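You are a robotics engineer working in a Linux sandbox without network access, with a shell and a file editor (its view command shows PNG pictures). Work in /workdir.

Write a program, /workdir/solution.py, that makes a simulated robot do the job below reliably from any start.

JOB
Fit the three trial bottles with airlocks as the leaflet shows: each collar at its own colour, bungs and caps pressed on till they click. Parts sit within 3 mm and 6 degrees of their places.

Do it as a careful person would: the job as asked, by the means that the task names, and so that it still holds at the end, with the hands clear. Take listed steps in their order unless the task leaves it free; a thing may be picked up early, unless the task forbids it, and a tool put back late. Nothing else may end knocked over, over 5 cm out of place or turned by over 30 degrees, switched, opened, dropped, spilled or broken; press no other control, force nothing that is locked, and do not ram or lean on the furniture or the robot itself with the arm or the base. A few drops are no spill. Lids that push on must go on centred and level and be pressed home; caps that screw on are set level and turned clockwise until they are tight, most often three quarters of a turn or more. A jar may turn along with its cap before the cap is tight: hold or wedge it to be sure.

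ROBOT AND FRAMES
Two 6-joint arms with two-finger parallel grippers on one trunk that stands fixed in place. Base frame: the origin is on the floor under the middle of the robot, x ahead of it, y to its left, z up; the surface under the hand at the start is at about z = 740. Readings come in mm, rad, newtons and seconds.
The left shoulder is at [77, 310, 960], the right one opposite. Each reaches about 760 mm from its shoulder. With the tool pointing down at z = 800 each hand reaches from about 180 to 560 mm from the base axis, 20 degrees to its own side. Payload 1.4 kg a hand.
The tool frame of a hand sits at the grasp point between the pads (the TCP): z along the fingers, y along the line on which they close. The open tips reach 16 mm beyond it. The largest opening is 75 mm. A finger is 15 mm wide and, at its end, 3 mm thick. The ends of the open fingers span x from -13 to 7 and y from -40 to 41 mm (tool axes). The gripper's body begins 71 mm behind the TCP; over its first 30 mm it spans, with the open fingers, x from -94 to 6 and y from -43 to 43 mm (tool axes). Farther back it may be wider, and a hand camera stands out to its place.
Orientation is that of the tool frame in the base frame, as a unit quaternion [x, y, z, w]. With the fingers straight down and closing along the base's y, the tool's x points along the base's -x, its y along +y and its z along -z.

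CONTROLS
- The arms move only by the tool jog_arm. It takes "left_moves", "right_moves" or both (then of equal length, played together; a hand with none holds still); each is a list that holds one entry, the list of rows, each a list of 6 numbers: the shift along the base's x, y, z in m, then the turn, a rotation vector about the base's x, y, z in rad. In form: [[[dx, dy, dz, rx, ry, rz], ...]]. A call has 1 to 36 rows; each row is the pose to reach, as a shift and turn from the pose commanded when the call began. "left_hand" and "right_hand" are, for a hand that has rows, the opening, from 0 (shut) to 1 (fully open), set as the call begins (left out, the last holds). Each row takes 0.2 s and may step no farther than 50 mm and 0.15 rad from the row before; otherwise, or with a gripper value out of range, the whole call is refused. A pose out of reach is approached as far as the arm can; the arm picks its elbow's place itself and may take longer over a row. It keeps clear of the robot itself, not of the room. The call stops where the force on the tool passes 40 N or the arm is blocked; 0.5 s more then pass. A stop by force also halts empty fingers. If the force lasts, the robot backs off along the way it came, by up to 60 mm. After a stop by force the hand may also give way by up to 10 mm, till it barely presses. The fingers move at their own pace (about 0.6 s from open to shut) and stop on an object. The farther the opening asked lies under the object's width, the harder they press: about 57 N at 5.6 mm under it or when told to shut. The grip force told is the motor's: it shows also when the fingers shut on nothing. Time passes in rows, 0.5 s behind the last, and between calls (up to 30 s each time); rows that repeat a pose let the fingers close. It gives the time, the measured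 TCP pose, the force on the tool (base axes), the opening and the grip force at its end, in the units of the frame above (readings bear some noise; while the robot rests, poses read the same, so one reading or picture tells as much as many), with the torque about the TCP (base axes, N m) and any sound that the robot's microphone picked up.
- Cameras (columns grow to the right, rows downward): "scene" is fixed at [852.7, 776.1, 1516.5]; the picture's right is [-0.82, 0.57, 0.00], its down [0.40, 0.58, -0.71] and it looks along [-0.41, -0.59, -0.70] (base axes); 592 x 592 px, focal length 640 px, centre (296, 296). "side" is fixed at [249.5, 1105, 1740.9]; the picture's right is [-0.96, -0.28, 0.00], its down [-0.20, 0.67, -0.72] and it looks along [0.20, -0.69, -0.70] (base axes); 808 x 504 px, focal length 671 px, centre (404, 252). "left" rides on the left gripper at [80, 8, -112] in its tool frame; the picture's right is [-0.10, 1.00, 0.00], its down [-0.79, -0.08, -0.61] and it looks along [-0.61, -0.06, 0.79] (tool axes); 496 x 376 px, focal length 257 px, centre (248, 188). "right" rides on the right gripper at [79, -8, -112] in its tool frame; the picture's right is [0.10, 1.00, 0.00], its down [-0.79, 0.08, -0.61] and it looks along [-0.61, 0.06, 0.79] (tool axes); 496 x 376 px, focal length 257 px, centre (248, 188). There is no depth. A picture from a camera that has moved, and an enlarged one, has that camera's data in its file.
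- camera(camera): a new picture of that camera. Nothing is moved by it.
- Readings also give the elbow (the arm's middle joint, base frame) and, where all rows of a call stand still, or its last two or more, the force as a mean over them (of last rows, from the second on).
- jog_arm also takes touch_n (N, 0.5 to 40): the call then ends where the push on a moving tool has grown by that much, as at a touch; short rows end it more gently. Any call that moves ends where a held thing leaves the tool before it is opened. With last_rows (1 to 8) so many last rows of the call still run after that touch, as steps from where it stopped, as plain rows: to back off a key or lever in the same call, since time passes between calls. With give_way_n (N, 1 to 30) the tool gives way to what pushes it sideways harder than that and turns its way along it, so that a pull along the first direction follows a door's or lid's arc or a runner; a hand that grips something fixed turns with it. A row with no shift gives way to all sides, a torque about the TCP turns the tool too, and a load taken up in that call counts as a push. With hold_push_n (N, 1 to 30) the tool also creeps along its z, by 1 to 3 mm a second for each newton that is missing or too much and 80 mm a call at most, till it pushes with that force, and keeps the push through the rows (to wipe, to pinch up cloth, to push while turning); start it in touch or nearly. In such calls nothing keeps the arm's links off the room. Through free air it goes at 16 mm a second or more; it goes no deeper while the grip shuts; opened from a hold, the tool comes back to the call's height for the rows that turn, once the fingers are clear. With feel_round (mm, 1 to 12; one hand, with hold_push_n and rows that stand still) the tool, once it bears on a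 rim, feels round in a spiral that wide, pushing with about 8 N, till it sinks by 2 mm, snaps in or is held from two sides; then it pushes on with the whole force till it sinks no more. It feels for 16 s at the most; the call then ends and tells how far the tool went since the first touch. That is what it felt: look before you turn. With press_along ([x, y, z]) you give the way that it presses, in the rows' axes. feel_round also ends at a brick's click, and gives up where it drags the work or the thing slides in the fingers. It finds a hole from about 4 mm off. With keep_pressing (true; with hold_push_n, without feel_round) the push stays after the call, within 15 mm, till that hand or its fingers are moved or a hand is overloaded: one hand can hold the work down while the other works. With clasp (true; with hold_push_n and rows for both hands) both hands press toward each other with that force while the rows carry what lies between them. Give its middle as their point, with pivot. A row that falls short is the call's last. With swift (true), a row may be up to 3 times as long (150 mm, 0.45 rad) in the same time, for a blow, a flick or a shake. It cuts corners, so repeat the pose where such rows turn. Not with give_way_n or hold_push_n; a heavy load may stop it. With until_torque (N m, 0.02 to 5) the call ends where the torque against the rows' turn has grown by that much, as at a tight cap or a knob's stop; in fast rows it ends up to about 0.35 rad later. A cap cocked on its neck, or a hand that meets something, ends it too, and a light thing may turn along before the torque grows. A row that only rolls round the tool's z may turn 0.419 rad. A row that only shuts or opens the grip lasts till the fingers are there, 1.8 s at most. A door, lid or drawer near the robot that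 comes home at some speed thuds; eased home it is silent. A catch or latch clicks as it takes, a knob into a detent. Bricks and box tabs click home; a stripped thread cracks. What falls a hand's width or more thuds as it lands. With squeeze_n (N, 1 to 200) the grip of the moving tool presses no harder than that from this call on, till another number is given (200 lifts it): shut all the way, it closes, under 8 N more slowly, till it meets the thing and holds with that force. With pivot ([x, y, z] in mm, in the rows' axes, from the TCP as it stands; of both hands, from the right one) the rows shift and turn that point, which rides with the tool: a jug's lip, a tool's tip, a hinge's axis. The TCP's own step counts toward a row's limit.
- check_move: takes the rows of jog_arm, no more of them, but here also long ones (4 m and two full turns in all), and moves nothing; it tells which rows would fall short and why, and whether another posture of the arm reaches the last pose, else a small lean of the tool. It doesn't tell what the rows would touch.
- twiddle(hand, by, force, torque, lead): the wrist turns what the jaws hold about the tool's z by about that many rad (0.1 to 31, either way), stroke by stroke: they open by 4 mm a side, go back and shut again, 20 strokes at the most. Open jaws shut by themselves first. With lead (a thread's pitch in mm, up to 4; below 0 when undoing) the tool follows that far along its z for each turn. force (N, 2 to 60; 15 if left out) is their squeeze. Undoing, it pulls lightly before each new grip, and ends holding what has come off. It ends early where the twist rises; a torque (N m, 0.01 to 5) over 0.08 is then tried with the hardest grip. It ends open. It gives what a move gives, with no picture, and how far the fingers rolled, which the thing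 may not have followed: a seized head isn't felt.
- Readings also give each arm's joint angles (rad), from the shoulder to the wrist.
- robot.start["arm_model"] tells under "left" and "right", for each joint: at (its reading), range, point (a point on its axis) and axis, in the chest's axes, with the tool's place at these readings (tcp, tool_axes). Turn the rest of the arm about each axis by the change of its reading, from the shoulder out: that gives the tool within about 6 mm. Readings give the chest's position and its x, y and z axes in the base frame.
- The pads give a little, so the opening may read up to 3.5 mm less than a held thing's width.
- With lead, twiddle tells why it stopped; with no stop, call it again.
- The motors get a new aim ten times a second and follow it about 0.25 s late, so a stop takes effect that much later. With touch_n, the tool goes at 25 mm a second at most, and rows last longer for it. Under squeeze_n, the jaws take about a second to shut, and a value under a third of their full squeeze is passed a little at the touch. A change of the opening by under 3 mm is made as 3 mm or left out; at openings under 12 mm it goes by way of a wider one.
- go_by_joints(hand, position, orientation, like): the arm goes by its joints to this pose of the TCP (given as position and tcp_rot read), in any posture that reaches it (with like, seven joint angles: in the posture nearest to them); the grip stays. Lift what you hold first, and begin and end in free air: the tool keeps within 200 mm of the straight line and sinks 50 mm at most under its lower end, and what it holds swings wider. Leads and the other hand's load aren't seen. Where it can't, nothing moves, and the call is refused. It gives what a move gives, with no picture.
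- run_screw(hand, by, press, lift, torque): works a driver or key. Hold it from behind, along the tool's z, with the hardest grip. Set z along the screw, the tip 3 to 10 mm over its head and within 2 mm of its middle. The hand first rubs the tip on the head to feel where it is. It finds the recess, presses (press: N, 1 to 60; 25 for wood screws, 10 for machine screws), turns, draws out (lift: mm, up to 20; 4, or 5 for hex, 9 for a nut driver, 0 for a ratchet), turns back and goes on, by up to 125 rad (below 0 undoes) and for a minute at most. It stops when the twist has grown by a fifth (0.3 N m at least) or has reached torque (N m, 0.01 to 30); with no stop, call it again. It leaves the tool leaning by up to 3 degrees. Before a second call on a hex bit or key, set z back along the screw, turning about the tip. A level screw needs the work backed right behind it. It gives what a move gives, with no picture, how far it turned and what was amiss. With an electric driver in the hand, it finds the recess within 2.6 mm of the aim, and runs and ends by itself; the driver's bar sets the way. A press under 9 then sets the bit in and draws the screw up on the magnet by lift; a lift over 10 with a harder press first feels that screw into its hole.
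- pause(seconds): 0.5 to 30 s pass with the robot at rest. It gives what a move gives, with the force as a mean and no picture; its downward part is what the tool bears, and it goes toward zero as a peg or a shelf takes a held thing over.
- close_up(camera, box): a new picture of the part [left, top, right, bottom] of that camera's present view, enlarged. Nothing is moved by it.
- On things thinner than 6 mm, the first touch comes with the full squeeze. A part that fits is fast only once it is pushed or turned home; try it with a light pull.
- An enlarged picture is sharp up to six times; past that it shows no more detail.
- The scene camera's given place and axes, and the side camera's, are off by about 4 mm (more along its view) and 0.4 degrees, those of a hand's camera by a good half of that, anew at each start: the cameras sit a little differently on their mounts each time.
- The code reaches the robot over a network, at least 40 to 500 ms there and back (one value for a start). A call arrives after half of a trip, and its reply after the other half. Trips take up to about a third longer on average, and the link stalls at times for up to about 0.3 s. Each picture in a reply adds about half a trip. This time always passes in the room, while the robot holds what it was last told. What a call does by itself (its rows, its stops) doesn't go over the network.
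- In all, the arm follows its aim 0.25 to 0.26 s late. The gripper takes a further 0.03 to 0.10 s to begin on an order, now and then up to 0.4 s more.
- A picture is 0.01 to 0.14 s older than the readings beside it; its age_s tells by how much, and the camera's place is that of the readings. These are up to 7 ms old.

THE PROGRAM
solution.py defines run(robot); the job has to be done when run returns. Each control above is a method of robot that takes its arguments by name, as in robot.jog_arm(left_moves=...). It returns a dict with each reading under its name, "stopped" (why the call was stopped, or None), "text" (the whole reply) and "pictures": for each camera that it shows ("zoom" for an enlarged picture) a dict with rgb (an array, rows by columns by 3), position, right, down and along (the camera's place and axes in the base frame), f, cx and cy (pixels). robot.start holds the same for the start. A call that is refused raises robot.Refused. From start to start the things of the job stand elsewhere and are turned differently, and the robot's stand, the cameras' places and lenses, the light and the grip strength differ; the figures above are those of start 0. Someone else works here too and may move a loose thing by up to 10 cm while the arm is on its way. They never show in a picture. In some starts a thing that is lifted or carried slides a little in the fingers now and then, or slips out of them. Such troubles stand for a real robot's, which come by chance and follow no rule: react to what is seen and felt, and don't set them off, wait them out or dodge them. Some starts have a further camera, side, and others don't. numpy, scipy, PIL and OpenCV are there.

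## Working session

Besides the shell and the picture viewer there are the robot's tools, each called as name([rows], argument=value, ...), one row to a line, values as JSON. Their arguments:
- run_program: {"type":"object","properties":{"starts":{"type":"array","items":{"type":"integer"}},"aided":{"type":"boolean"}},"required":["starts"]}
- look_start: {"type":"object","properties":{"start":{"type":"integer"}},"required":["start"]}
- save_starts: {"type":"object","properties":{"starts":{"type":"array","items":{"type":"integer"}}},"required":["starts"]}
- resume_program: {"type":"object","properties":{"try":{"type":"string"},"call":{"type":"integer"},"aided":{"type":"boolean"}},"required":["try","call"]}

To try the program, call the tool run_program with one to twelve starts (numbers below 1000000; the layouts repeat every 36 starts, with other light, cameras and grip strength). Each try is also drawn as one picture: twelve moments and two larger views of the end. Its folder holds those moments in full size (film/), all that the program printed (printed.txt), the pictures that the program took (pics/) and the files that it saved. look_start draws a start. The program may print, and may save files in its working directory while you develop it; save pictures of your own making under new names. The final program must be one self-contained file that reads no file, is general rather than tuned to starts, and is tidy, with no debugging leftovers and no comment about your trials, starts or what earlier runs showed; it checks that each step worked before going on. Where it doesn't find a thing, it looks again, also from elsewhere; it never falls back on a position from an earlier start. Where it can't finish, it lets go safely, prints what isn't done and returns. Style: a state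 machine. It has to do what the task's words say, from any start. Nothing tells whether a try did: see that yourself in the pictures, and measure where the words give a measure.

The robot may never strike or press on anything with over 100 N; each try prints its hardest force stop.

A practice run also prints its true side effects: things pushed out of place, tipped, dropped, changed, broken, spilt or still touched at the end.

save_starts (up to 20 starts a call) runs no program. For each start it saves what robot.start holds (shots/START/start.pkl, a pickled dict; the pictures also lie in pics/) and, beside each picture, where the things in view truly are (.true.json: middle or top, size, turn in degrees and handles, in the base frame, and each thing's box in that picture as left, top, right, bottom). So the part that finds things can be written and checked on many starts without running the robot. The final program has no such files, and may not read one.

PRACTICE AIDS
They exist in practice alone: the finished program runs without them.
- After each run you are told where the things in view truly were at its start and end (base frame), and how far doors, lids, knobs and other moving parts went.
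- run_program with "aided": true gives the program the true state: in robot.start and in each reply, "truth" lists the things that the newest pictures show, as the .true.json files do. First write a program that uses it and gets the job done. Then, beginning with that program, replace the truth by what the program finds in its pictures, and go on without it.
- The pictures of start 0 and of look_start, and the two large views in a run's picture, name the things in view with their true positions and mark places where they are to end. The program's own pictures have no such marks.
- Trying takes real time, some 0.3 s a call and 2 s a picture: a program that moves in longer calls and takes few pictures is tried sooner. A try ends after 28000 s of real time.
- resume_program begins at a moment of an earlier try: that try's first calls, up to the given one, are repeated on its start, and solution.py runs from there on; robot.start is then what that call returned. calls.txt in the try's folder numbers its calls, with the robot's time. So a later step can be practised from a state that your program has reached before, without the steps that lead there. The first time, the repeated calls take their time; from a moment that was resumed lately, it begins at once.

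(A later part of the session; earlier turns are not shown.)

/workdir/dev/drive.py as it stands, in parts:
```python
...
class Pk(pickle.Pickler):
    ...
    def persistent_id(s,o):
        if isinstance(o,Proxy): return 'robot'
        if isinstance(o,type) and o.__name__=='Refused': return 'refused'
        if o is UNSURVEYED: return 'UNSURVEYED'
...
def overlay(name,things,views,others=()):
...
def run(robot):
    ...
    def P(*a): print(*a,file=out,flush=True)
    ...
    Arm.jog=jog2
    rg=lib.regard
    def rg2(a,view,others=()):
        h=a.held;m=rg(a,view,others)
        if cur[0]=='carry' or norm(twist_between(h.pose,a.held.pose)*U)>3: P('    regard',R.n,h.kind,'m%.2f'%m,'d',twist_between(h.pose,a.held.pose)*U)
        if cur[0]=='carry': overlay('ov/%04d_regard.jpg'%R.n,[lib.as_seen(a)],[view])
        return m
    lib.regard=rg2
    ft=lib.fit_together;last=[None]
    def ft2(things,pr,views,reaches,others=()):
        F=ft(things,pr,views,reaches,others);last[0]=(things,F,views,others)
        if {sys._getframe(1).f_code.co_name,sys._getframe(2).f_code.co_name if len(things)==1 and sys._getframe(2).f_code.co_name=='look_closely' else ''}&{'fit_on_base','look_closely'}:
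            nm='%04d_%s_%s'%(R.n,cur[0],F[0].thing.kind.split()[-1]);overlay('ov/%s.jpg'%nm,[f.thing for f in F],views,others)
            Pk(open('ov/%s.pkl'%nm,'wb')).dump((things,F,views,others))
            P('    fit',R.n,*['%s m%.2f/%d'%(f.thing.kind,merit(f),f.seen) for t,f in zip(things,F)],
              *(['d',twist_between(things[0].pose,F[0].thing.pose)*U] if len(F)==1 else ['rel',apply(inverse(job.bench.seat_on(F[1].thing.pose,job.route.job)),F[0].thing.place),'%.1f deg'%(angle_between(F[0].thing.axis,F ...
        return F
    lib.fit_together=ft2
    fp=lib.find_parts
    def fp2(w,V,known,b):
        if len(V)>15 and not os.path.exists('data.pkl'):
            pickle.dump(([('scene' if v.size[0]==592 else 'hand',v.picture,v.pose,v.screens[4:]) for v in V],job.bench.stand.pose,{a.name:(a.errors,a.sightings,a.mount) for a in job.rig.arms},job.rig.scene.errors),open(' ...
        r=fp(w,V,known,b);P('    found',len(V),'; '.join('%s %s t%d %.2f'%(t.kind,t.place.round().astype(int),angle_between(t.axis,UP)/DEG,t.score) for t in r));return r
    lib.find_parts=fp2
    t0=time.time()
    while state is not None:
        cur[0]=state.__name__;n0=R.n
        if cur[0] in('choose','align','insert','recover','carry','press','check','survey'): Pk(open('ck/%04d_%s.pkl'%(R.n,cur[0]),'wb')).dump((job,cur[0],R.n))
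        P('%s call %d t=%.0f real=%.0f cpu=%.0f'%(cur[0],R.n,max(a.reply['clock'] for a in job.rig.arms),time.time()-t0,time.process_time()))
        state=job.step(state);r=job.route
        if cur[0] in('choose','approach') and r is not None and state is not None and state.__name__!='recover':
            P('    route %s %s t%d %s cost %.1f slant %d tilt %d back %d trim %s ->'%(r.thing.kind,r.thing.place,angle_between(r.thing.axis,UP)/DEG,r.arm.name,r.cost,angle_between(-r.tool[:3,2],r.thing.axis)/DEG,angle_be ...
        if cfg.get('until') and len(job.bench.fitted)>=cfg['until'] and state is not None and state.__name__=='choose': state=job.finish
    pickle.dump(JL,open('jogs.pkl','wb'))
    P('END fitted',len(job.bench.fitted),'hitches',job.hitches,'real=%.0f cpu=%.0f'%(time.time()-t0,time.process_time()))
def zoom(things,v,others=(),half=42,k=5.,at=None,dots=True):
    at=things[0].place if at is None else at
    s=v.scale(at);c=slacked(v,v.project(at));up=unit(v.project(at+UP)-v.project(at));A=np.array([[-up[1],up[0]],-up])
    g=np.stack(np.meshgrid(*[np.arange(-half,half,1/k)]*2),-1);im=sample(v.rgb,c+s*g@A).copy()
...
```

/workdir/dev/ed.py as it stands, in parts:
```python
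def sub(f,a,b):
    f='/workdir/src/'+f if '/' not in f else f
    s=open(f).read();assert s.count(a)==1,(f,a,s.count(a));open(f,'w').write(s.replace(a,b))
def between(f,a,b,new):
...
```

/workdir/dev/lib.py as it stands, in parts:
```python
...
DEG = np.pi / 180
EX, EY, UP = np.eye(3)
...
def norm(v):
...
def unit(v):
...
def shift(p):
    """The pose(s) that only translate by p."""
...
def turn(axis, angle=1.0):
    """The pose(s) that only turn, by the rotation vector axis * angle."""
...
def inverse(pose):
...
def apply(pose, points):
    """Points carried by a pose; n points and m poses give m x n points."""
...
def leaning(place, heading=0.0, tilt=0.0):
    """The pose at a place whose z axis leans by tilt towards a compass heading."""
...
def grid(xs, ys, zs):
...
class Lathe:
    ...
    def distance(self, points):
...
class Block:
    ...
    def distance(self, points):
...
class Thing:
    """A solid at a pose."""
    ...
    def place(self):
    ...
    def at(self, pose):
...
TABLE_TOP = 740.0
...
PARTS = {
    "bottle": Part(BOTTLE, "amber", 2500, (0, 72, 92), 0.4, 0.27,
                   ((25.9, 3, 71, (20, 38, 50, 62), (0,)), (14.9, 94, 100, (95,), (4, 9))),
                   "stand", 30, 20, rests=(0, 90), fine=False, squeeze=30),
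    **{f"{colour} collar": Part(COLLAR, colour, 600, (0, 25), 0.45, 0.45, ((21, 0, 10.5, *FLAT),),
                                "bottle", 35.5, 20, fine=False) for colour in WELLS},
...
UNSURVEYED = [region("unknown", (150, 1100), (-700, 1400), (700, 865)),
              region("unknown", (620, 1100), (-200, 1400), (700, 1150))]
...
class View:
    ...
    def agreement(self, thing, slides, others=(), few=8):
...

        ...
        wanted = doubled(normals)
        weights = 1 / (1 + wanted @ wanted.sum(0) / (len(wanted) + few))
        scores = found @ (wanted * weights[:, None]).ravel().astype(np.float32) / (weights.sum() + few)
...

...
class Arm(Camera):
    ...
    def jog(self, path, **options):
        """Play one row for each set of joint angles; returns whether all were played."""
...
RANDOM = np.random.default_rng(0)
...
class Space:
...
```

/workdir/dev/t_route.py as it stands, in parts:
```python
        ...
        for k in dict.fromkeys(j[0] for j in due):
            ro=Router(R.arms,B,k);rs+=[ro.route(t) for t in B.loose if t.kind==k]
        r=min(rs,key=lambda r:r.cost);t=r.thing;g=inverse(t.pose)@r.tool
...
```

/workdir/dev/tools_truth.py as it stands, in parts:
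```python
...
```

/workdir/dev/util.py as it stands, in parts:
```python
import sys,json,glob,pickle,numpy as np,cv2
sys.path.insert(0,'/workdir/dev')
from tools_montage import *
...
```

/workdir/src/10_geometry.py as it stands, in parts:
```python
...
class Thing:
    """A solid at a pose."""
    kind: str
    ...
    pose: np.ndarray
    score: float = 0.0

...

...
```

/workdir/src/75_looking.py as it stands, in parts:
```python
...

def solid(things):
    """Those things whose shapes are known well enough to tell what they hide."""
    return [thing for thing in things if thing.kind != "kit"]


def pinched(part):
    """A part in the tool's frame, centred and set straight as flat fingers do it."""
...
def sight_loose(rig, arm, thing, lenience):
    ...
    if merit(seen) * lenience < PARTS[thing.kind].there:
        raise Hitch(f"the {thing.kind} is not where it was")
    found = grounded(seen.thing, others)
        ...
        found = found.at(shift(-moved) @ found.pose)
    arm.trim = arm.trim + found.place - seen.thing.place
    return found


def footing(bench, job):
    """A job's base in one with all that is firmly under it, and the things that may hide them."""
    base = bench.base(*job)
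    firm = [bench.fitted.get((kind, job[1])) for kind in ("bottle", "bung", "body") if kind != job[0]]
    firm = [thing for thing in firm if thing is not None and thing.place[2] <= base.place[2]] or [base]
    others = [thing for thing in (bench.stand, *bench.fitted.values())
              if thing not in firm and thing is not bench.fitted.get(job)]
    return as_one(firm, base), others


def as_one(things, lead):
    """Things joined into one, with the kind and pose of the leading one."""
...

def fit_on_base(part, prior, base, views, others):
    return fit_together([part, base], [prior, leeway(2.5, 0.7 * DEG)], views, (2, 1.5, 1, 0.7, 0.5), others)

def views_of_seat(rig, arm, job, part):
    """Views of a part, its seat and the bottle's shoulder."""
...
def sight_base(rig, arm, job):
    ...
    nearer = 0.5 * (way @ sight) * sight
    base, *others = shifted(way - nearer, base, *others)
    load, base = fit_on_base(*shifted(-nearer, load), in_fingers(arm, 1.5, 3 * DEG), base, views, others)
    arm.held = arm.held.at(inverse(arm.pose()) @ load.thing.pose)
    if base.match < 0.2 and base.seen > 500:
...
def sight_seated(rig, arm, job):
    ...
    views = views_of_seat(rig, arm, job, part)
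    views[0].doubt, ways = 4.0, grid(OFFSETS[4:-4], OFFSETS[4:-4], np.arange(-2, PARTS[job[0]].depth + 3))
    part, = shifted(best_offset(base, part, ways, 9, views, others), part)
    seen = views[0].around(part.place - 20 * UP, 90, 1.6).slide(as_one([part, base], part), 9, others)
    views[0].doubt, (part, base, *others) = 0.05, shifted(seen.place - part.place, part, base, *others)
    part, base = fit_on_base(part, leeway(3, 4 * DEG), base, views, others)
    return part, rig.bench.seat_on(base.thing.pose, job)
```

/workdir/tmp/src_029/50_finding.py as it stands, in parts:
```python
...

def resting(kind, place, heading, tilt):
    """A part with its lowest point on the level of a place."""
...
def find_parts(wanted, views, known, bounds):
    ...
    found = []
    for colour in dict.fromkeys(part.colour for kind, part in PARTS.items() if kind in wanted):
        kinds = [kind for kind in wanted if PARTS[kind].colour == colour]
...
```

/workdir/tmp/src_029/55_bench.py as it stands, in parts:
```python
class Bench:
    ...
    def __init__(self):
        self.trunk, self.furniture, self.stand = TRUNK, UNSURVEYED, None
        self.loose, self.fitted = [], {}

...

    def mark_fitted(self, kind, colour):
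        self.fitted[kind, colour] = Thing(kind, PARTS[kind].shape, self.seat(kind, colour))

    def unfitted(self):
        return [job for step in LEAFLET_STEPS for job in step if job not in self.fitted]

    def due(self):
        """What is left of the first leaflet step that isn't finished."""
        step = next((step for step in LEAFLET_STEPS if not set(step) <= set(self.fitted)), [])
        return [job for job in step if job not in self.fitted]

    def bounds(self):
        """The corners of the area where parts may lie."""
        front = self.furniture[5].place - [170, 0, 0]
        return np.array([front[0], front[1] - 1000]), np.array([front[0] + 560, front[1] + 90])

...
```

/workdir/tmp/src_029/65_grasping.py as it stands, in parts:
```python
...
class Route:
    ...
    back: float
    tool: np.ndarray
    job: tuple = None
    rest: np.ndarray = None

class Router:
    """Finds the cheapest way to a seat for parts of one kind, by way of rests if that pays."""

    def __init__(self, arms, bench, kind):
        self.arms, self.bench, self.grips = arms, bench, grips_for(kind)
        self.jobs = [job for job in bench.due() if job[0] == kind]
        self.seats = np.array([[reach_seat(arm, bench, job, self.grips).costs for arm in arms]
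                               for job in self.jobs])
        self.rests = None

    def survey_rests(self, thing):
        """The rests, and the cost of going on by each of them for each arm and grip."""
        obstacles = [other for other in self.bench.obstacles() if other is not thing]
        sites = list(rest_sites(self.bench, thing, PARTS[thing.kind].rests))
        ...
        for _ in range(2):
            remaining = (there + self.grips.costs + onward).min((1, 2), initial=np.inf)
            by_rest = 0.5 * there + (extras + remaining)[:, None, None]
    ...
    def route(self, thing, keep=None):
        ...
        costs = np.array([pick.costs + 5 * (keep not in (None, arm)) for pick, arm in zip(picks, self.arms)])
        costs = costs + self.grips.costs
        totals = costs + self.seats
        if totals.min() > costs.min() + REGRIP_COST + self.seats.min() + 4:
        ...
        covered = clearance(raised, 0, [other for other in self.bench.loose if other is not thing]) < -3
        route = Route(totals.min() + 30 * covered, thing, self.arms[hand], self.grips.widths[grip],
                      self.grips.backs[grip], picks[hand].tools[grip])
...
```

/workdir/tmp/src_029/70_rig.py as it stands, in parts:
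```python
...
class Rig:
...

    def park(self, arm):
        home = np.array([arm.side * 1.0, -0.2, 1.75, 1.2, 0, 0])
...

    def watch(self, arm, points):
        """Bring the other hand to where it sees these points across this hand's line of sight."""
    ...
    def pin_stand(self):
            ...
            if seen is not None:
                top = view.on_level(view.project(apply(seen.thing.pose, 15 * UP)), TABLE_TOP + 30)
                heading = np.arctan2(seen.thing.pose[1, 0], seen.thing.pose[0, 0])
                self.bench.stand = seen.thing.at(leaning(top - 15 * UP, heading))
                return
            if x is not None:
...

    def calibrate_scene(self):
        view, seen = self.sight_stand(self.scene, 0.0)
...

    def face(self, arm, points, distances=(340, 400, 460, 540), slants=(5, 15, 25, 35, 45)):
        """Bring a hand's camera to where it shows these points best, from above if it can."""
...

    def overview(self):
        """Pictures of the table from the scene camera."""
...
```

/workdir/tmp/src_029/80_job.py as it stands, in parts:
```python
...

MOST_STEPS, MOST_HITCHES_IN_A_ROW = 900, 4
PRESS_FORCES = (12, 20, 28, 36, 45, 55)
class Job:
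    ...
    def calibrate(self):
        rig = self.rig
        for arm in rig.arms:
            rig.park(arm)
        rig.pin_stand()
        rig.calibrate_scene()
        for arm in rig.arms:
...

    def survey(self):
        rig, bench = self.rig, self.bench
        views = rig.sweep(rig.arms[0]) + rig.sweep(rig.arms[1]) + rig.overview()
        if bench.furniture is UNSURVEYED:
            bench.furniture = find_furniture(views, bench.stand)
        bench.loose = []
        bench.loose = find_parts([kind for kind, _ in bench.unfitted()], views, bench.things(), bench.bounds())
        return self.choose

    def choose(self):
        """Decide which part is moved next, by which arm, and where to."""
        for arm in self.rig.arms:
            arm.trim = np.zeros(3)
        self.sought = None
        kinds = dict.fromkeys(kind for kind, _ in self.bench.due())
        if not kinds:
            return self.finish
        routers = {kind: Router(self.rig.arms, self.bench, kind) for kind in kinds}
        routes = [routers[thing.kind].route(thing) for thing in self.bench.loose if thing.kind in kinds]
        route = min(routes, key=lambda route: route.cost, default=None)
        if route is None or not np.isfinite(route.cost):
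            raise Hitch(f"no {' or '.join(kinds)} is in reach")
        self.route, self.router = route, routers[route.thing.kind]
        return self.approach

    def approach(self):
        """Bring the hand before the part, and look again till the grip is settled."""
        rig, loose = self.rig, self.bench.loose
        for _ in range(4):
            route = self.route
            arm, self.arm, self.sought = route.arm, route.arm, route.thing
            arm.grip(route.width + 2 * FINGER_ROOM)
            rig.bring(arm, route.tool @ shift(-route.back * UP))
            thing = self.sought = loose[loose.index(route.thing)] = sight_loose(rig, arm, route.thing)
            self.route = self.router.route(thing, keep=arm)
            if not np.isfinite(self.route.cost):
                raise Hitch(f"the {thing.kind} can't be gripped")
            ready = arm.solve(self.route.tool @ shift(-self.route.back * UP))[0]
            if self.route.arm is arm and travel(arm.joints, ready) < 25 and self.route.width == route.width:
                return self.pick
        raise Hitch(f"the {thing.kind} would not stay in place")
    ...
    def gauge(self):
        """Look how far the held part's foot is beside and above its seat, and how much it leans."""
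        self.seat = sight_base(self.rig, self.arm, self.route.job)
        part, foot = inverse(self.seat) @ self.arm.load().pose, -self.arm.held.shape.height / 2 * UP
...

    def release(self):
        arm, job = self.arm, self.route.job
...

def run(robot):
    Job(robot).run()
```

```bash
cd /workdir/dev; cat > e.py <<'E'
from ed import *
F='50_finding.py';L='75_looking.py';R='70_rig.py';B='55_bench.py';G='65_grasping.py';J='80_job.py'
between(F,'    def take(thing, least):','    for colour in dict','''    def take(thing, doubt=False):
        """Count a find in if it is wanted, is clear enough, and isn't one of those found before."""
        new = (thing.kind in wanted and thing.score > PARTS[thing.kind].sure / (1 + doubt)
               and all(norm(other.place - thing.place) > 9 and other.distance(thing.place) > 8 * doubt
                       for other in found))
        if new:
            found.append(thing)
            wanted.remove(thing.kind)
        return new

    for hint in hints:
        take(laid_down([hint], views, solid(known + found)))
''')
sub(F,'if take(thing, PARTS[thing.kind].sure):','if take(thing):')
sub(F,'take(thing, 0.5 * PARTS[thing.kind].sure)','take(thing, doubt=True)')
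between(L,'def solid(things):','def pinched','')
sub(F,'def resting(kind','''def solid(things):
    """Those things whose shapes are known well enough to tell what they hide."""
    return [thing for thing in things if thing.kind != "kit"]


def resting(kind''')
sub(L,'raise Hitch(f"the {thing.kind} is not where it was")','raise Lost(thing, "is not where it was")')
between(L,'def footing(','def as_one','''def footing(bench, job):
    """A job's base in one with all that stays put round it, and the things that may hide them."""
    base = bench.base(*job)
    firm = [thing for (kind, colour), thing in bench.fitted.items()
            if colour == job[1] and kind not in (job[0], "bell")] or [base]
    others = [thing for thing in (bench.stand, *bench.fitted.values())
              if thing not in firm and thing is not bench.fitted.get(job)]
    return as_one(firm, base), others


''')
between(L,'def fit_on_base(','def views_of_seat','''def fit_on_base(starts, prior, views):
    """The best Fits of a part and its base together, from starts of (part, base, *others)."""
    return max((fit_together([part, base], [prior, leeway(2.5, 0.7 * DEG)], views, (2, 1.5, 1, 0.7, 0.5), others)
                for part, base, *others in starts), key=lambda fits: fits[0].match + fits[1].match)


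''')
sub(L,'''    base, *others = shifted(way - nearer, base, *others)
    load, base = fit_on_base(*shifted(-nearer, load), in_fingers(arm, 1.5, 3 * DEG), base, views, others)
''','''    starts = [shifted(-nearer, load) + shifted(way - nearer, base, *others)] + [[load, base, *others]] * way.any()
    load, base = fit_on_base(starts, in_fingers(arm, 1.5, 3 * DEG), views)
'''.replace('* way.any()','* bool(norm(way) > 1)'))
between(L,'    views[0].doubt, ways = 4.0','    return part, rig.bench.seat_on','''    views[0].doubt, ways = 4.0, grid(OFFSETS[4:-4], OFFSETS[4:-4], np.arange(-2, PARTS[job[0]].depth + 3))
    way, starts = best_offset(base, part, ways, 7, views, others), []
    coarse = views[0].around(part.place - 20 * UP, 90, 1.6)
    for guess in [part] + shifted(way, part) * bool(norm(way) > 1):
        starts.append(shifted(coarse.slide(as_one([guess, base], guess), 9, others).place - guess.place,
                              guess, base, *others))
    views[0].doubt = 0.05
    part, base = fit_on_base(starts, leeway(3, 4 * DEG), views)
''')

sub(B,'''    def mark_fitted(self, kind, colour):
        self.fitted[kind, colour] = Thing(kind, PARTS[kind].shape, self.seat(kind, colour))
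''','''    def mark_fitted(self, kind, colour):
        self.fitted[kind, colour] = Thing(kind, PARTS[kind].shape, self.seat(kind, colour))

    def follow_stand(self, views):
        """Move the stand, with all that is on it, if these views show it somewhere else."""
        carried = {job: thing.at(inverse(self.stand.pose) @ thing.pose) for job, thing in self.fitted.items()}
        for guess, view in itertools.product((self.stand, None), views):
            seen = find_stand(view, guess, carried=carried.values())
            if seen is not None:
                stand = on_table(seen.thing, view)
                if norm(stand.corners - self.stand.corners).max() > 10:
                    self.stand = stand
                    self.fitted = {job: thing.at(stand.pose @ thing.pose) for job, thing in carried.items()}
                return
''')
sub(R,'''                top = view.on_level(view.project(apply(seen.thing.pose, 15 * UP)), TABLE_TOP + 30)
                heading = np.arctan2(seen.thing.pose[1, 0], seen.thing.pose[0, 0])
                self.bench.stand = seen.thing.at(leaning(top - 15 * UP, heading))
''','''                self.bench.stand = on_table(seen.thing, view)
''')
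between(R,'    def face(self','    def overview','''    def face(self, arm, points, distances=(340, 400, 460, 540), anew=False):
        """Bring a hand's camera to where it shows these points best: from above, or anew from any side."""
        joints, shown, slant = self.space(arm).viewpoints(points, distances, np.array([5, 15, 25, 35, 45]) * DEG)
        if not len(joints):
            raise Hitch(f"the {arm.name} hand has no place to look from")
        sides = unit((arm.pose(joints) @ arm.mount)[:, :3, 3] - points.mean(0))
        liked = 0.6 * anew * turn(UP, RANDOM.uniform(0, 2 * np.pi))[:3, 0]
        self.move(arm, joints[np.argmax(shown - 0.35 * slant + sides @ liked - travel(arm.joints, joints) / 8000)])

    def sweep(self, arm, anew):
        """Pictures of an arm's side of the table, strip by strip."""
        middle, views = (470 if arm.side > 0 else -110) - anew * arm.side * RANDOM.uniform(0, 110), []
        for x in (290, 470, 650):
            tiles = [grid((x - 90, x + 90), (y - 95, y + 95), [TABLE_TOP + 45])
                     for y in middle + np.array([-190, 0, 190])]
            try:
                self.face(arm, np.vstack(tiles), anew=anew)
            except Hitch:
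                continue
            views += [self.shoot(arm, tile, 20) for tile in tiles] + [self.shoot(arm)]
        self.park(arm)
        return [view for view in views if view is not None]

''')

sub(G,'''    tool: np.ndarray
    job: tuple = None
''','''    tool: np.ndarray
    job: tuple = None
''')
sub(G,'''    """Finds the cheapest way to a seat for parts of one kind, by way of rests if that pays."""

    def __init__(self, arms, bench, kind):
        self.arms, self.bench, self.grips = arms, bench, grips_for(kind)
''','''    """Finds the cheapest way to a seat for parts of one kind, by way of rests if that pays.

    Grips like those of the `failed` routes cost more.
    """

    def __init__(self, arms, bench, kind, failed):
        self.arms, self.bench, self.grips = arms, bench, grips_for(kind)
        self.dislikes = np.tile(self.grips.costs, (len(arms), 1))
        for route in failed:
            unlike = norm(self.grips.tools[:, 2, :3] - route.thing.axis @ route.tool[:3, :3]) / (20 * DEG)
            self.dislikes[arms.index(route.arm)] += 7 * np.exp(-unlike ** 2)
''')
sub(G,'remaining = (there + self.grips.costs + onward)','remaining = (there + self.dislikes + onward)')
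sub(G,'        costs = costs + self.grips.costs\n','        costs = costs + self.dislikes\n')
sub(G,'route = Route(totals.min() + 30 * covered,','route = Route(totals.min() + 30 * covered + 40 * (thing.score < PARTS[thing.kind].sure),')

between(J,'MOST_STEPS,','    def calibrate','''MOST_STEPS, MOST_HITCHES, MOST_RESTS = 1200, 9, 4
PRESS_FORCES = (12, 20, 28, 36, 45, 55)


class Job:
    """Each state is a method that does one step, checks it, and returns the next state.

    A step that fails raises a Hitch, which leads to `recover`. Hitches and rests are counted
    from the last part that was fitted.
    """

    def __init__(self, robot):
        self.bench = Bench()
        self.rig = Rig(robot, self.bench)
        self.troubles = (Hitch, robot.Refused, ValueError, cv2.error)
        self.router = self.route = self.arm = self.job = self.rest = self.seat = self.lost = None
        self.calibrated, self.mending, self.failed = False, False, []
        self.hitches = self.rests = self.tries = self.above = 0

    def run(self):
        state = self.calibrate
        for _ in range(MOST_STEPS):
            state = self.step(state)
            if state is None:
                return
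        self.finish()

    def step(self, state):
        try:
            return state()
        except self.troubles as trouble:
            print(f"Trying again: {trouble}.")
            if isinstance(trouble, Lost):
                self.lost = trouble.part
            elif self.route is not None and not self.mending:
                self.failed.append(self.route)
            self.hitches, self.mending = self.hitches + 1, True
            return self.recover if self.hitches < MOST_HITCHES + 3 else self.finish

''')
between(J,'    def survey','    def watch','''    def survey(self):
        """Look over the whole table; after the first time, from other places."""
        rig, bench = self.rig, self.bench
        anew = bench.furniture is not UNSURVEYED
        views = rig.overview() + rig.sweep(rig.arms[0], anew) + rig.sweep(rig.arms[1], anew)
        if anew:
            bench.follow_stand(views)
        else:
            bench.furniture = find_furniture(views, bench.stand)
        hints, bench.loose = bench.loose, []
        bench.loose = find_parts([kind for kind, _ in bench.unfitted()], views, bench.things(), bench.bounds(), hints)
        return self.choose

    def choose(self):
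        """Decide which part is moved next, by which arm, and where to."""
        for arm in self.rig.arms:
            arm.trim = np.zeros(3)
        self.route, self.mending = None, False
        kinds = dict.fromkeys(kind for kind, _ in self.bench.due())
        if not kinds:
            return self.finish
        routers = {kind: Router(self.rig.arms, self.bench, kind, self.failed) for kind in kinds}
        routes = [routers[thing.kind].route(thing) for thing in self.bench.loose if thing.kind in kinds]
        route = min(routes, key=lambda route: route.cost, default=None)
        if route is None or not np.isfinite(route.cost):
            raise Hitch(f"no {' or '.join(kinds)} is in reach")
        self.route, self.router = route, routers[route.thing.kind]
        return self.approach

    def approach(self):
        """Bring the hand before the part, and look again till the grip is settled."""
        rig, loose = self.rig, self.bench.loose
        for look in range(5):
            route = self.route
            arm = self.arm = route.arm
            arm.grip(route.width + 2 * FINGER_ROOM)
            rig.bring(arm, route.tool @ shift(-route.back * UP))
            thing = loose[loose.index(route.thing)] = sight_loose(rig, arm, route.thing, 1 + 0.08 * self.hitches)
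            better = self.router.route(thing, keep=arm)
            if not np.isfinite(better.cost):
                raise Hitch(f"the {thing.kind} can't be gripped")
            self.route, ready = better, arm.solve(better.tool @ shift(-better.back * UP))[0]
            if better.arm is arm and better.width == route.width and travel(arm.joints, ready) < 25 + 10 * look:
                return self.pick
        raise Lost(thing, "would not stay in place")

    def pick(self):
        arm, route, thing = self.arm, self.route, self.route.thing
        before = route.tool @ shift((34 - route.back) * UP)
        if not (arm.settle(before, 1.5) and arm.glide(route.tool, 7, touching=True)):
            raise Hitch(f"the hand was stopped before the {thing.kind}")
        if arm.short_of(route.tool) @ route.tool[:3, 2] > 4:
            raise Hitch(f"the fingers did not get round the {thing.kind}")
        arm.grip(0, PARTS[thing.kind].squeeze)
        if not -6 < arm.width - route.width < 3:
            arm.grip(route.width + 2 * FINGER_ROOM)
            self.failed.append(route)
            raise Lost(thing, "is not in the grip")
        arm.held, arm.held_width = pinched(thing.at(inverse(arm.pose()) @ thing.pose)), arm.width
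        self.bench.loose.remove(thing)
        self.job, self.rest, self.tries, arm.snaps = route.job, route.rest, 0, 0
        if not arm.glide(shift(LIFT * UP) @ arm.pose()):
            raise Hitch(f"the {thing.kind} could not be lifted")
        return self.carry

    def carry(self):
        """See how the part sits in the fingers, and take it to above its seat or rest."""
        arm, rig = self.arm, self.rig
        arm.trim = np.zeros(3)
        view = rig.shoot(arm, arm.load().corners, 10) or rig.shoot(arm)
        view.doubt = 0.05
        regard(arm, view)
        grip, part = held_grip(arm), PARTS[arm.held.kind]
        if self.job is None:
            found, height = reach(arm, self.rest, grip, self.bench.obstacles(), RELEASE_ROOM, LIFT), LIFT - 14
        else:
            found, height = reach_seat(arm, self.bench, self.job, grip, -2), part.depth - part.drop + HOVER
        if not np.isfinite(found.costs[0]):
            raise Hitch(f"the {arm.held.kind} sits badly in the grip")
        rig.bring(arm, shift((height + 14) * UP) @ found.tools[0])
        arm.descend(shift(height * UP) @ found.tools[0])
        if self.job is None:
            self.rest = found.tools[0] @ arm.held.pose
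            return self.put_down
        return self.watch if part.fine else self.align

''')
s=open('/workdir/src/'+J).read().replace('self.route.job','self.job');open('/workdir/src/'+J,'w').write(s)
between(J,'    def release','def run(robot)','''    def let_go(self):
        """Open the fingers a little, and back off from the part."""
        arm, grip = self.arm, held_grip(self.arm)
        arm.grip(max(grip.widths[0], self.route.width) + 2 * RELEASE_ROOM)
        arm.glide(arm.pose() @ shift(-grip.backs[0] * UP))

    def release(self):
        self.bench.mark_fitted(*self.job)
        self.let_go()
        self.tries = 0
        return self.press if PARTS[self.job[0]].clicks and not self.arm.snaps else self.check

    def seated(self, beside, above, lean):
        """The let-go part as the hand sees it, and its offset from its seat, if that is within these bounds.

        If the other hand's camera agrees that it is not, the part counts as loose again.
        """
        bench, job = self.bench, self.job
        for look in range(2):
            if look:
                self.rig.watch(self.arm, bench.fitted[job].corners)
            seen, seat = sight_seated(self.rig, self.arm, job)
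            off, there = inverse(seat) @ seen.thing.pose, merit(seen) > PARTS[job[0]].there
            if there and norm(off[:2, 3]) < beside and abs(off[2, 3]) < above and off[2, 2] > np.cos(lean):
                return seen.thing, off[:3, 3]
        part = bench.fitted.pop(job).at(bench.seat(*job) @ off)
        if not there:
            raise Lost(part, "is not in its seat")
        bench.loose.append(Thing(part.kind, part.shape, part.pose, 1.0))
        raise Hitch(f"the {part.kind} sits askew")

    def press(self):
        """Press a bung or cap home with the finger tips, straight down, till it clicks."""
        bench, part, options = self.bench, self.bench.fitted[self.job], []
        presses = presses_for(part.shape)
        for arm in self.rig.arms:
            found = reach(arm, part.pose, presses, [thing for thing in bench.obstacles() if thing is not part], 0, 20,
                          near=arm.joints if arm is self.arm else None)
            costs = found.costs + presses.costs + (3 - 6 * self.tries) * (arm is not self.arm)
            options.append((costs.min(), arm, inverse(part.pose) @ found.tools[costs.argmin()]))
        cost, arm, touch = min(options, key=lambda option: option[0])
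        self.tries += 1
        if not np.isfinite(cost):
            raise Hitch(f"the {part.kind} can't be pressed")
        self.arm = arm
        self.rig.bring(arm, shift(32 * UP) @ part.pose @ touch)
        arm.grip(PRESS_OPENING)
        seen, _ = self.seated(3.5, 7, 8 * DEG)
        tool = shift(seen.place - part.place) @ part.pose @ touch
        arm.settle(shift(8 * UP) @ tool, 1.5)
        arm.glide(shift(-UP) @ tool, 4, touching=True)
        arm.snaps = 0
        for aim in [arm.leaning_aim(fingertip(tool), -force * UP) for force in PRESS_FORCES]:
            if not arm.jog(arm.timed([arm.aim, aim], 8) + [aim]) or arm.snaps:
                break
        arm.glide(shift(32 * UP) @ tool, 8)
        if not arm.snaps:
            raise Hitch(f"the {part.kind} did not click")
        return self.check

    def check(self):
        """Go on if the part has clicked home, or else is seen to sit as it should."""
        if not PARTS[self.job[0]].clicks:
            _, off = self.seated(3, 3, 6 * DEG)
            if self.job[0].endswith("collar"):
                self.bench.fitted[self.job].pose = self.bench.seat(*self.job) @ shift(off * [1, 1, 0])
        self.job, self.failed, self.hitches, self.rests = None, [], 0, 0
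        return self.choose

    def put_down(self):
        arm, tool = self.arm, self.rest @ inverse(self.arm.held.pose)
        arm.glide(shift(8 * UP) @ tool, 8)
        arm.glide(shift(-2 * UP) @ tool, 3, touching=True)
        self.bench.loose.append(arm.held.at(self.rest))
        self.let_go()
        self.rests += 1
        if self.rests > MOST_RESTS:
            self.rests = 0
            raise Hitch("regripping gets no further")
        return self.recover if self.mending else self.choose

    def recover(self):
        """Get clear after a hitch, and look for what may have moved."""
        if self.arm is not None and self.arm.held is not None:
            return self.set_aside
        for arm in self.rig.arms:
            self.rig.withdraw(arm)
        if self.job in self.bench.fitted and PARTS[self.job[0]].clicks and self.tries < 3:
            return self.press
        if self.job in self.bench.fitted:
            self.bench.unsure.append(self.job)
        self.job = None
        if self.hitches >= MOST_HITCHES:
            return self.finish
        if not self.calibrated:
            return self.calibrate
        if self.lost is not None:
            return self.search
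        return self.survey if self.hitches > 1 or self.route is None else self.choose

    def set_aside(self):
        """Choose a place to put the held part down at."""
        arm, bench, part = self.arm, self.bench, PARTS[self.arm.held.kind]
        self.rig.withdraw(arm)
        sites = list(rest_sites(bench, arm.held, part.rests + part.tilts * (self.hitches > 1)))
        sites += [(self.route.thing.pose, 5.0)] * int(self.route.thing.place[2] < TABLE_TOP + 70)
        costs = [reach(arm, site, held_grip(arm), bench.obstacles(), RELEASE_ROOM, LIFT).costs[0] + cost
                 for site, cost in sites]
        self.job, self.rest = None, sites[np.argmin(costs)][0]
        return self.carry

    def search(self):
        """Look for the lost part round where it was last."""
        rig, bench, thing, self.lost = self.rig, self.bench, self.lost, None
        x, y, _ = thing.place
        area = grid((x - 125, x + 125), (y - 125, y + 125), [TABLE_TOP + 25])
        rig.face(self.arm, area, (300, 360, 420, 500), anew=self.hitches > 1)
        bench.loose = [other for other in bench.loose if other is not thing]
        views = [rig.shoot(self.arm, (area + corner) / 2, 25) for corner in area] + [rig.shoot(self.arm)]
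        rig.park(self.arm)
        views = [view for view in views + [rig.shoot(rig.scene, area, 20)] if view is not None]
        found = find_parts([thing.kind], views, bench.things(), (area[0, :2] - 25, area[-1, :2] + 25), [thing])
        if not found or found[0].score < PARTS[thing.kind].sure or self.hitches % 3 == 0:
            return self.survey
        bench.loose += found
        return self.choose

    def finish(self):
        """Put down what is still held, clear the hands, and tell what is not done."""
        for arm in self.rig.arms:
            try:
                if arm.held is not None:
                    self.rig.lower(arm)
                    self.let_go()
                self.rig.withdraw(arm)
                self.rig.park(arm)
            except self.troubles as trouble:
                print(f"The {arm.name} arm could not be parked: {trouble}.")
        for kind, colour in self.bench.unfitted():
            print(f"Not done: the {kind} at the {colour} label.")
        for kind, colour in self.bench.unsure:
            print(f"Not known to be home: the {kind} at the {colour} label.")


''')
sub(B,'self.loose, self.fitted = [], {}','self.loose, self.fitted, self.unsure = [], {}, []')
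sub(R,'''    def park(self, arm):''','''    def lower(self, arm):
        """Lower a hand till it, or what it holds, is about to touch something."""
        poses = shift(-np.arange(0, 450, 3)[:, None] * UP) @ arm.pose()
        free = np.cumprod(self.space(arm).gaps(arm.solve(poses)[0]) > 1)
        arm.glide(poses[max(free.sum() - 1, 0)], 8)

    def park(self, arm):''')
E
python3 e.py; python3 build.py; grep -n "route.job\|route.rest\|sought\|Slip\|origin" ../src/*.py drive.py t_route.py
```

```text
../src/10_geometry.py:46:    """A pose shifted by twist[:3] and turned about its own origin by twist[3:] (world axes)."""
../src/65_grasping.py:206:            route.job = self.jobs[goal]
../src/65_grasping.py:208:            route.rest = self.rests[0][goal - len(self.jobs)]
../src/70_rig.py:100:        """Fit the stand in a new picture, sought afresh if the camera may lean; or (None, None)."""
../src/80_job.py:118:        self.job, self.rest, self.tries, arm.snaps = route.job, route.rest, 0, 0
drive.py:75:              *(['d',twist_between(things[0].pose,F[0].thing.pose)*U] if len(F)==1 else ['rel',apply(inverse(job.bench.seat_on(F[1].thing.pose,job.route.job)),F[0].thing.place),'%.1f deg'%(angle_between(F[0].thing.axis,F[1].thing.axis)/DEG),'base',F[1].thing.place-job.bench.base(*job.route.job).place,'%.1f'%(angle_between(UP,F[1].thing.axis)/DEG)]))
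```

```bash
cd /workdir/dev; cat > e.py <<'E'
from ed import *
F='50_finding.py';L='75_looking.py';R='70_rig.py';B='55_bench.py';G='65_grasping.py';J='80_job.py'
sub(L,'''    arm.trim = arm.trim + found.place - seen.thing.place
    return found
''','''    arm.trim = arm.trim + found.place - seen.thing.place
    return Thing(found.kind, found.shape, found.pose)
''')
sub('10_geometry.py','''    """A solid at a pose."""''','''    """A solid at a pose, and how well pictures bear that out."""''')
sub('10_geometry.py','score: float = 0.0','score: float = 1.0')
sub(J,'bench.loose.append(Thing(part.kind, part.shape, part.pose, 1.0))','bench.loose.append(part)')
sub(J,'''        self.let_go()
        self.tries = 0
''','''        self.tries = 0
        self.let_go()
''')
sub(B,'''    def follow_stand(''','''    def take_in(self, found):
        """Note parts that were found: as fitted if they just sit in a seat that is due, else as loose."""
        for thing in found:
            jobs = [job for job in self.due() if job[0] == thing.kind and not PARTS[thing.kind].clicks
                    and norm(thing.place - self.seat(*job)[:3, 3]) < 6 and thing.axis[2] > np.cos(8 * DEG)]
            if jobs:
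                self.mark_fitted(*jobs[0])
            else:
                self.loose.append(thing)

    def follow_stand(''')
sub(B,'''        for guess, view in itertools.product((self.stand, None), views):
''','''        views = [view for view in views if view.shows(self.stand.corners).mean() > 0.6]
        for guess, view in itertools.product((self.stand, None), views):
''')
sub(J,'''        views = rig.overview() + rig.sweep(rig.arms[0], anew) + rig.sweep(rig.arms[1], anew)
''','''        for arm in rig.arms:
            rig.park(arm)
        views = rig.overview() + rig.sweep(rig.arms[0], anew) + rig.sweep(rig.arms[1], anew)
''')
sub(J,'''        bench.loose = find_parts([kind for kind, _ in bench.unfitted()], views, bench.things(), bench.bounds(), hints)
''','''        bench.take_in(find_parts([kind for kind, _ in bench.unfitted()], views, bench.things(), bench.bounds(), hints))
''')
sub(J,'''        if not found or found[0].score < PARTS[thing.kind].sure or self.hitches % 3 == 0:
            return self.survey
        bench.loose += found
        return self.choose
''','''        bench.take_in(found)
        sure = found and found[0].score > PARTS[thing.kind].sure
        return self.choose if sure and self.hitches % 3 else self.survey
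''')
D='/workdir/dev/drive.py'
between(D,'    rg=lib.regard','    fp=lib.find_parts','''    rg=lib.regard
    def rg2(a,view,others=(),margin=0):
        h=a.held;rg(a,view,others,margin)
        if cur[0]=='carry' or norm(twist_between(h.pose,a.held.pose)*U)>3: P('    regard',R.n,h.kind,'d',twist_between(h.pose,a.held.pose)*U)
        if cur[0]=='carry': overlay('ov/%04d_regard.jpg'%R.n,[lib.as_seen(a)],[view])
    lib.regard=rg2
    def true_near(kind,p):
        T=[t for t in (R.last or {}).get('truth',[]) or [] if t['name'].endswith(kind)]
        if T:
            t=min(T,key=lambda t:norm(t['centre']-p))
            if norm(t['centre']-p)<35: return t
    def log_fit(things,F,views,others):
        nm='%04d_%s_%s'%(R.n,cur[0],F[0].thing.kind.split()[-1]);overlay('ov/%s.jpg'%nm,[f.thing for f in F],views,others)
        T=[true_near(f.thing.kind,f.thing.place) for f in F]
        Pk(open('ov/%s.pkl'%nm,'wb')).dump((things,F,views,others));pickle.dump(T,open('ov/%s.tru'%nm,'wb'))
        if len(F)==1: more=['d',twist_between(things[0].pose,F[0].thing.pose)*U]
        else:
            seat=job.bench.seat_on(F[1].thing.pose,job.job);rel=F[0].thing.place-seat[:3,3]
            more=['rel',rel,'%.1fdeg'%(angle_between(F[0].thing.axis,F[1].thing.axis)/DEG),'base',F[1].thing.place-job.bench.base(*job.job).place]
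            if all(T): more+=['ERR',(F[0].thing.place-F[1].thing.place)-(np.array(T[0]['centre'])-T[1]['centre']),'tilt',T[0].get('tilt')]
        P('    fit',R.n,'v%d'%len(views),*['%s m%.2f/%d'%(f.thing.kind,merit(f),f.seen) for f in F],*more)
    fb=lib.fit_on_base
    def fb2(starts,prior,views):
        F=fb(starts,prior,views);log_fit(starts[0][:2],F,views,starts[0][2:]);return F
    lib.fit_on_base=fb2
    lc=lib.look_closely
    def lc2(thing,views,others):
        f=lc(thing,views,others);log_fit([thing],[f],views,others);return f
    lib.look_closely=lc2
    st0=Job.step
    def step2(j,state):
        def guarded():
            try: return state()
            except (ValueError,cv2.error): P(traceback.format_exc());print(traceback.format_exc());raise
        return st0(j,guarded)
    Job.step=step2
''')
sub(D,'def fp2(w,V,known,b):','def fp2(w,V,known,b,hints=()):')
sub(D,'r=fp(w,V,known,b);','r=fp(w,V,known,b,hints);')
sub(D,"        if isinstance(o,type) and o.__name__=='Refused': return 'refused'","        if isinstance(o,type) and o.__name__=='Refused': return 'refused'")
sub('/workdir/dev/t_route.py','Router(R.arms,B,k)','Router(R.arms,B,k,[])')
E
python3 e.py; python3 build.py; python3 -c "import lib"; python3 t_parts.py 9 12 21 27 33 0 7 2>&1 | cut -c1-420
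```

```text
9 118.3s [44] 18
   bott 0.52; bott 0.53; bott 0.48; red  0.63; yell 0.69; gree 0.68; bung 0.64; bell 0.56; bell 0.61; bell 0.66; bung 0.59; body 0.42; body 0.40; body 0.43; cap 0.74 ?[ 440. -212.  755.] 0; cap 0.69 ?[ 347. -183.  746.] 0; cap 0.74; bung 0.39 ?[455. 277. 754.] 59
12 45.1s [22] 18
   bott 0.60; bott 0.56; bott 0.52 ![ 8.  0. -1.] 0/0; red  0.62; yell 0.68; gree 0.64; bung 0.63; bell 0.60; bung 0.63; bung 0.61 ?[340. 420. 752.] 0; bell 0.63; bell 0.64 ![-3. -5.  9.] 1/0; body 0.44 ![ 2.  9. -9.] 0/0; body 0.41; body 0.36; cap 0.70 ?[ 466. -158.  745.] 1; cap 0.71 ?[341. -34. 746.] 0; cap 0.75
21 49.6s [23] 18
   bott 0.53; bott 0.57; bott 0.53; red  0.67; yell 0.65; gree 0.64; bung 0.62 ?[378. 316. 762.] 0; bung 0.63; bell 0.63; bell 0.68; bung 0.51; bell 0.70; body 0.31 ?[ 720. -277.  756.] 90; body 0.44; body 0.38; cap 0.67; cap 0.71 ?[ 330. -169.  745.] 1; cap 0.75 ?[ 336. -232.  747.] 3
   MISSED [('body', array([ 697.52, -270.73,  755.  ]), 90)]
27 40.5s [21] 18
   bott 0.57; bott 0.58; bott 0.51; red  0.64; yell 0.60 ![-2.  4.  5.] 23/24; gree 0.62; bung 0.59; bung 0.61 ?[418. 392. 762.] 0; bung 0.61; bell 0.62; bell 0.54; bell 0.66; body 0.42; body 0.40; body 0.37; cap 0.68 ?[441. -44. 755.] 1; cap 0.69; cap 0.58 ?[371.  25. 751.] 19
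33 76.3s [38] 18
   bott 0.57; bott 0.41; red  0.65; yell 0.67; gree 0.62; bung 0.61; bell 0.69; bell 0.67; bell 0.60; bung 0.61 ?[201. 347. 753.] 2; bung 0.49; body 0.36; body 0.29 ![10. -8.  0.] 0/0; body 0.40; cap 0.69; cap 0.68 ?[ 329. -191.  753.] 23; cap 0.73 ?[ 318. -118.  755.] 1; bott 0.36 ![-4.  7. -2.] 64/62
0 53.2s [23] 18
   bott 0.60; bott 0.59; bott 0.57; red  0.70; yell 0.68; gree 0.71; bung 0.48; bung 0.58 ?[453. 368. 762.] 0; bell 0.64; bell 0.71; bell 0.65; bung 0.56; body 0.39; body 0.38; body 0.45; cap 0.65 ?[ 429. -211.  755.] 1; cap 0.69; cap 0.59 ?[ 376. -113.  754.] 30
7 153.4s [64] 13
   bell 0.64; bell 0.65; bell 0.63; body 0.32 ?[ 674. -199.  756.] 89; cap 0.64 ?[ 482. -242.  752.] 18; cap 0.64; cap 0.64 ?[ 358. -179.  748.] 6; gree 0.29 ?[530. 112. 749.] 8; body 0.28 ?[521. 235. 772.] 4; bung 0.27 ?[295. 660. 756.] 75; bung 0.26 ?[539. 267. 752.] 1; bung 0.26 ?[ 312. -172.  757.] 100; body 0.25 ?[357. -66. 774.] 171
   MISSED [('bottle', array([613.32, 528.02, 800.  ]), 0), ('red collar', array([532.32, 461.02, 755.  ]), 0), ('body', array([ 515.32, -181.98,  781.  ]), 0), ('bottle', array([648.32, 447.02, 800.  ]), 0), ('yellow collar', array([514.32, 374.02, 755.  ]), 0), ('body', array([ 667.32, -227.98,  771.  ]), 0), ('bottle', array([623.32, 338.02, 800.  ]), 0), ('green collar', array([541.32, 548.02, 755.  ]), 0), ('body
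```

```bash
cd /workdir/dev; mkdir -p ../tmp/old; cat ../tmp/src_029/[0-9]*.py > ../tmp/old/lib.py; cp t_parts.py data.py util.py ../tmp/old/; (cd ../tmp/old; python3 t_parts.py 21 33 12 2>&1 | cut -c1-420) & 
sed 's#weights = 1 / (1 + wanted @ wanted.sum(0) / (len(wanted) + few))#weights = np.ones(len(wanted))#' lib.py > /tmp/lib.py; mkdir -p ../tmp/nw; cp /tmp/lib.py t_parts.py data.py util.py ../tmp/nw/; (cd ../tmp/nw; python3 t_parts.py 9 21 33 2>&1 | cut -c1-420 | sed 's/^/NW /'); wait
```

```text
21 50.3s [23] 18
   bott 0.53; bott 0.57; bott 0.53; red  0.67; yell 0.65; gree 0.64; bung 0.62 ?[378. 316. 762.] 0; bung 0.63; bell 0.63; bell 0.68; bung 0.51; bell 0.70; body 0.31 ?[ 720. -277.  756.] 90; body 0.44; body 0.38; cap 0.67; cap 0.71 ?[ 330. -169.  745.] 1; cap 0.75 ?[ 336. -232.  747.] 3
   MISSED [('body', array([ 697.52, -270.73,  755.  ]), 90)]
33 75.4s [38] 18
   bott 0.57; bott 0.41; red  0.65; yell 0.67; gree 0.62; bung 0.61; bell 0.69; bell 0.67; bell 0.60; bung 0.61 ?[201. 347. 753.] 2; bung 0.49; body 0.36; body 0.29 ![10. -8.  0.] 0/0; body 0.40; cap 0.69; cap 0.68 ?[ 329. -191.  753.] 23; cap 0.73 ?[ 318. -118.  755.] 1; bott 0.36 ![-4.  7. -2.] 64/62
12 43.6s [22] 18
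   bott 0.60; bott 0.56; bott 0.52 ![ 8.  0. -1.] 0/0; red  0.62; yell 0.68; gree 0.64; bung 0.63; bell 0.60; bung 0.63; bung 0.61 ?[340. 420. 752.] 0; bell 0.63; bell 0.64 ![-3. -5.  9.] 1/0; body 0.44 ![ 2.  9. -9.] 0/0; body 0.41; body 0.36; cap 0.70 ?[ 466. -158.  745.] 1; cap 0.71 ?[341. -34. 746.] 0; cap 0.75
NW 9 117.5s [44] 18
NW    bott 0.52; bott 0.53; bott 0.48; red  0.63; yell 0.69; gree 0.68; bung 0.64; bell 0.56; bell 0.61; bell 0.66; bung 0.59; body 0.42; body 0.40; body 0.43; cap 0.74 ?[ 440. -212.  755.] 0; cap 0.69 ?[ 347. -183.  746.] 0; cap 0.74; bung 0.39 ?[455. 277. 754.] 59
NW 21 49.4s [23] 18
NW    bott 0.53; bott 0.57; bott 0.53; red  0.67; yell 0.65; gree 0.64; bung 0.62 ?[378. 316. 762.] 0; bung 0.63; bell 0.63; bell 0.68; bung 0.51; bell 0.70; body 0.31 ?[ 720. -277.  756.] 90; body 0.44; body 0.38; cap 0.67; cap 0.71 ?[ 330. -169.  745.] 1; cap 0.75 ?[ 336. -232.  747.] 3
NW    MISSED [('body', array([ 697.52, -270.73,  755.  ]), 90)]
NW 33 71.5s [38] 18
NW    bott 0.57; bott 0.41; red  0.65; yell 0.67; gree 0.62; bung 0.61; bell 0.69; bell 0.67; bell 0.60; bung 0.61 ?[201. 347. 753.] 2; bung 0.49; body 0.36; body 0.29 ![10. -8.  0.] 0/0; body 0.40; cap 0.69; cap 0.68 ?[ 329. -191.  753.] 23; cap 0.73 ?[ 318. -118.  755.] 1; bott 0.36 ![-4.  7. -2.] 64/62
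```

```bash
cd /workdir/dev; grep -n "sys.path" util.py; for d in old nw; do sed -i "s#sys.path.insert(0,'/workdir/dev')#0#" ../tmp/$d/util.py; done;  (cd ../tmp/old; python3 t_parts.py 21 33 2>&1 | cut -c1-420) & (cd ../tmp/nw; python3 t_parts.py 9 33 2>&1 | cut -c1-420 | sed 's/^/NW /'); wait
```

```text
2:sys.path.insert(0,'/workdir/dev')
NW Traceback (most recent call last):
NW   File "/workdir/tmp/nw/t_parts.py", line 1, in <module>
NW     from data import *
NW   File "/workdir/tmp/nw/data.py", line 1, in <module>
NW     from util import *
NW   File "/workdir/tmp/nw/util.py", line 3, in <module>
NW     from tools_montage import *
NW ModuleNotFoundError: No module named 'tools_montage'
Traceback (most recent call last):
  File "/workdir/tmp/old/t_parts.py", line 1, in <module>
    from data import *
  File "/workdir/tmp/old/data.py", line 1, in <module>
    from util import *
  File "/workdir/tmp/old/util.py", line 3, in <module>
    from tools_montage import *
ModuleNotFoundError: No module named 'tools_montage'
```

```bash
cd /workdir/dev; for d in old nw; do sed -i "2s#.*#sys.path.append('/workdir/dev')#" ../tmp/$d/util.py; done;  (cd ../tmp/old; python3 t_parts.py 21 33 2>&1 | cut -c1-420) & (cd ../tmp/nw; python3 t_parts.py 9 33 2>&1 | cut -c1-420 | sed 's/^/NW /'); wait
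```

```text
21 54.7s [23] 18
   bott 0.52; bott 0.57; bott 0.53; red  0.67; yell 0.65; gree 0.64; bung 0.62 ?[378. 316. 762.] 0; bung 0.63; bell 0.63; bell 0.68; bung 0.51; bell 0.70; body 0.31 ?[ 720. -277.  756.] 90; body 0.44; body 0.38; cap 0.67; cap 0.71 ?[ 330. -169.  745.] 1; cap 0.75 ?[ 336. -232.  747.] 3
   MISSED [('body', array([ 697.52, -270.73,  755.  ]), 90)]
33 78.6s [38] 18
   bott 0.57; bott 0.41; bott 0.31 ![-8.  8. -3.] 68/62; red  0.65; yell 0.67; gree 0.62; bung 0.61; bell 0.69; bell 0.67; bell 0.60; bung 0.61 ?[201. 347. 753.] 2; bung 0.44 ![0. 0. 9.] 60/63; body 0.36; body 0.29 ![10. -8.  0.] 0/0; body 0.40; cap 0.69; cap 0.68 ?[ 329. -191.  753.] 23; cap 0.73 ?[ 318. -118.  755.] 1
NW 9 74.2s [28] 18
NW    bott 0.52; bott 0.53; bott 0.48; red  0.63; yell 0.69; gree 0.68; bung 0.64; bell 0.57; bell 0.61; bell 0.66; bung 0.59; bung 0.52 ?[454. 290. 760.] 120; body 0.40; body 0.43; body 0.40; cap 0.74 ?[ 440. -212.  755.] 0; cap 0.69 ?[ 347. -183.  746.] 0; cap 0.74
NW 33 81.7s [40] 18
NW    bott 0.57; bott 0.41; red  0.65; yell 0.67; gree 0.62; bung 0.61; bell 0.69; bell 0.67; bell 0.60; bung 0.61 ?[201. 347. 753.] 2; bung 0.47; body 0.36; body 0.29 ![10. -8.  0.] 0/0; body 0.40; cap 0.69; cap 0.68 ?[ 329. -191.  753.] 23; cap 0.73 ?[ 318. -118.  755.] 1; bott 0.31 ![-8.  8. -3.] 68/62
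```

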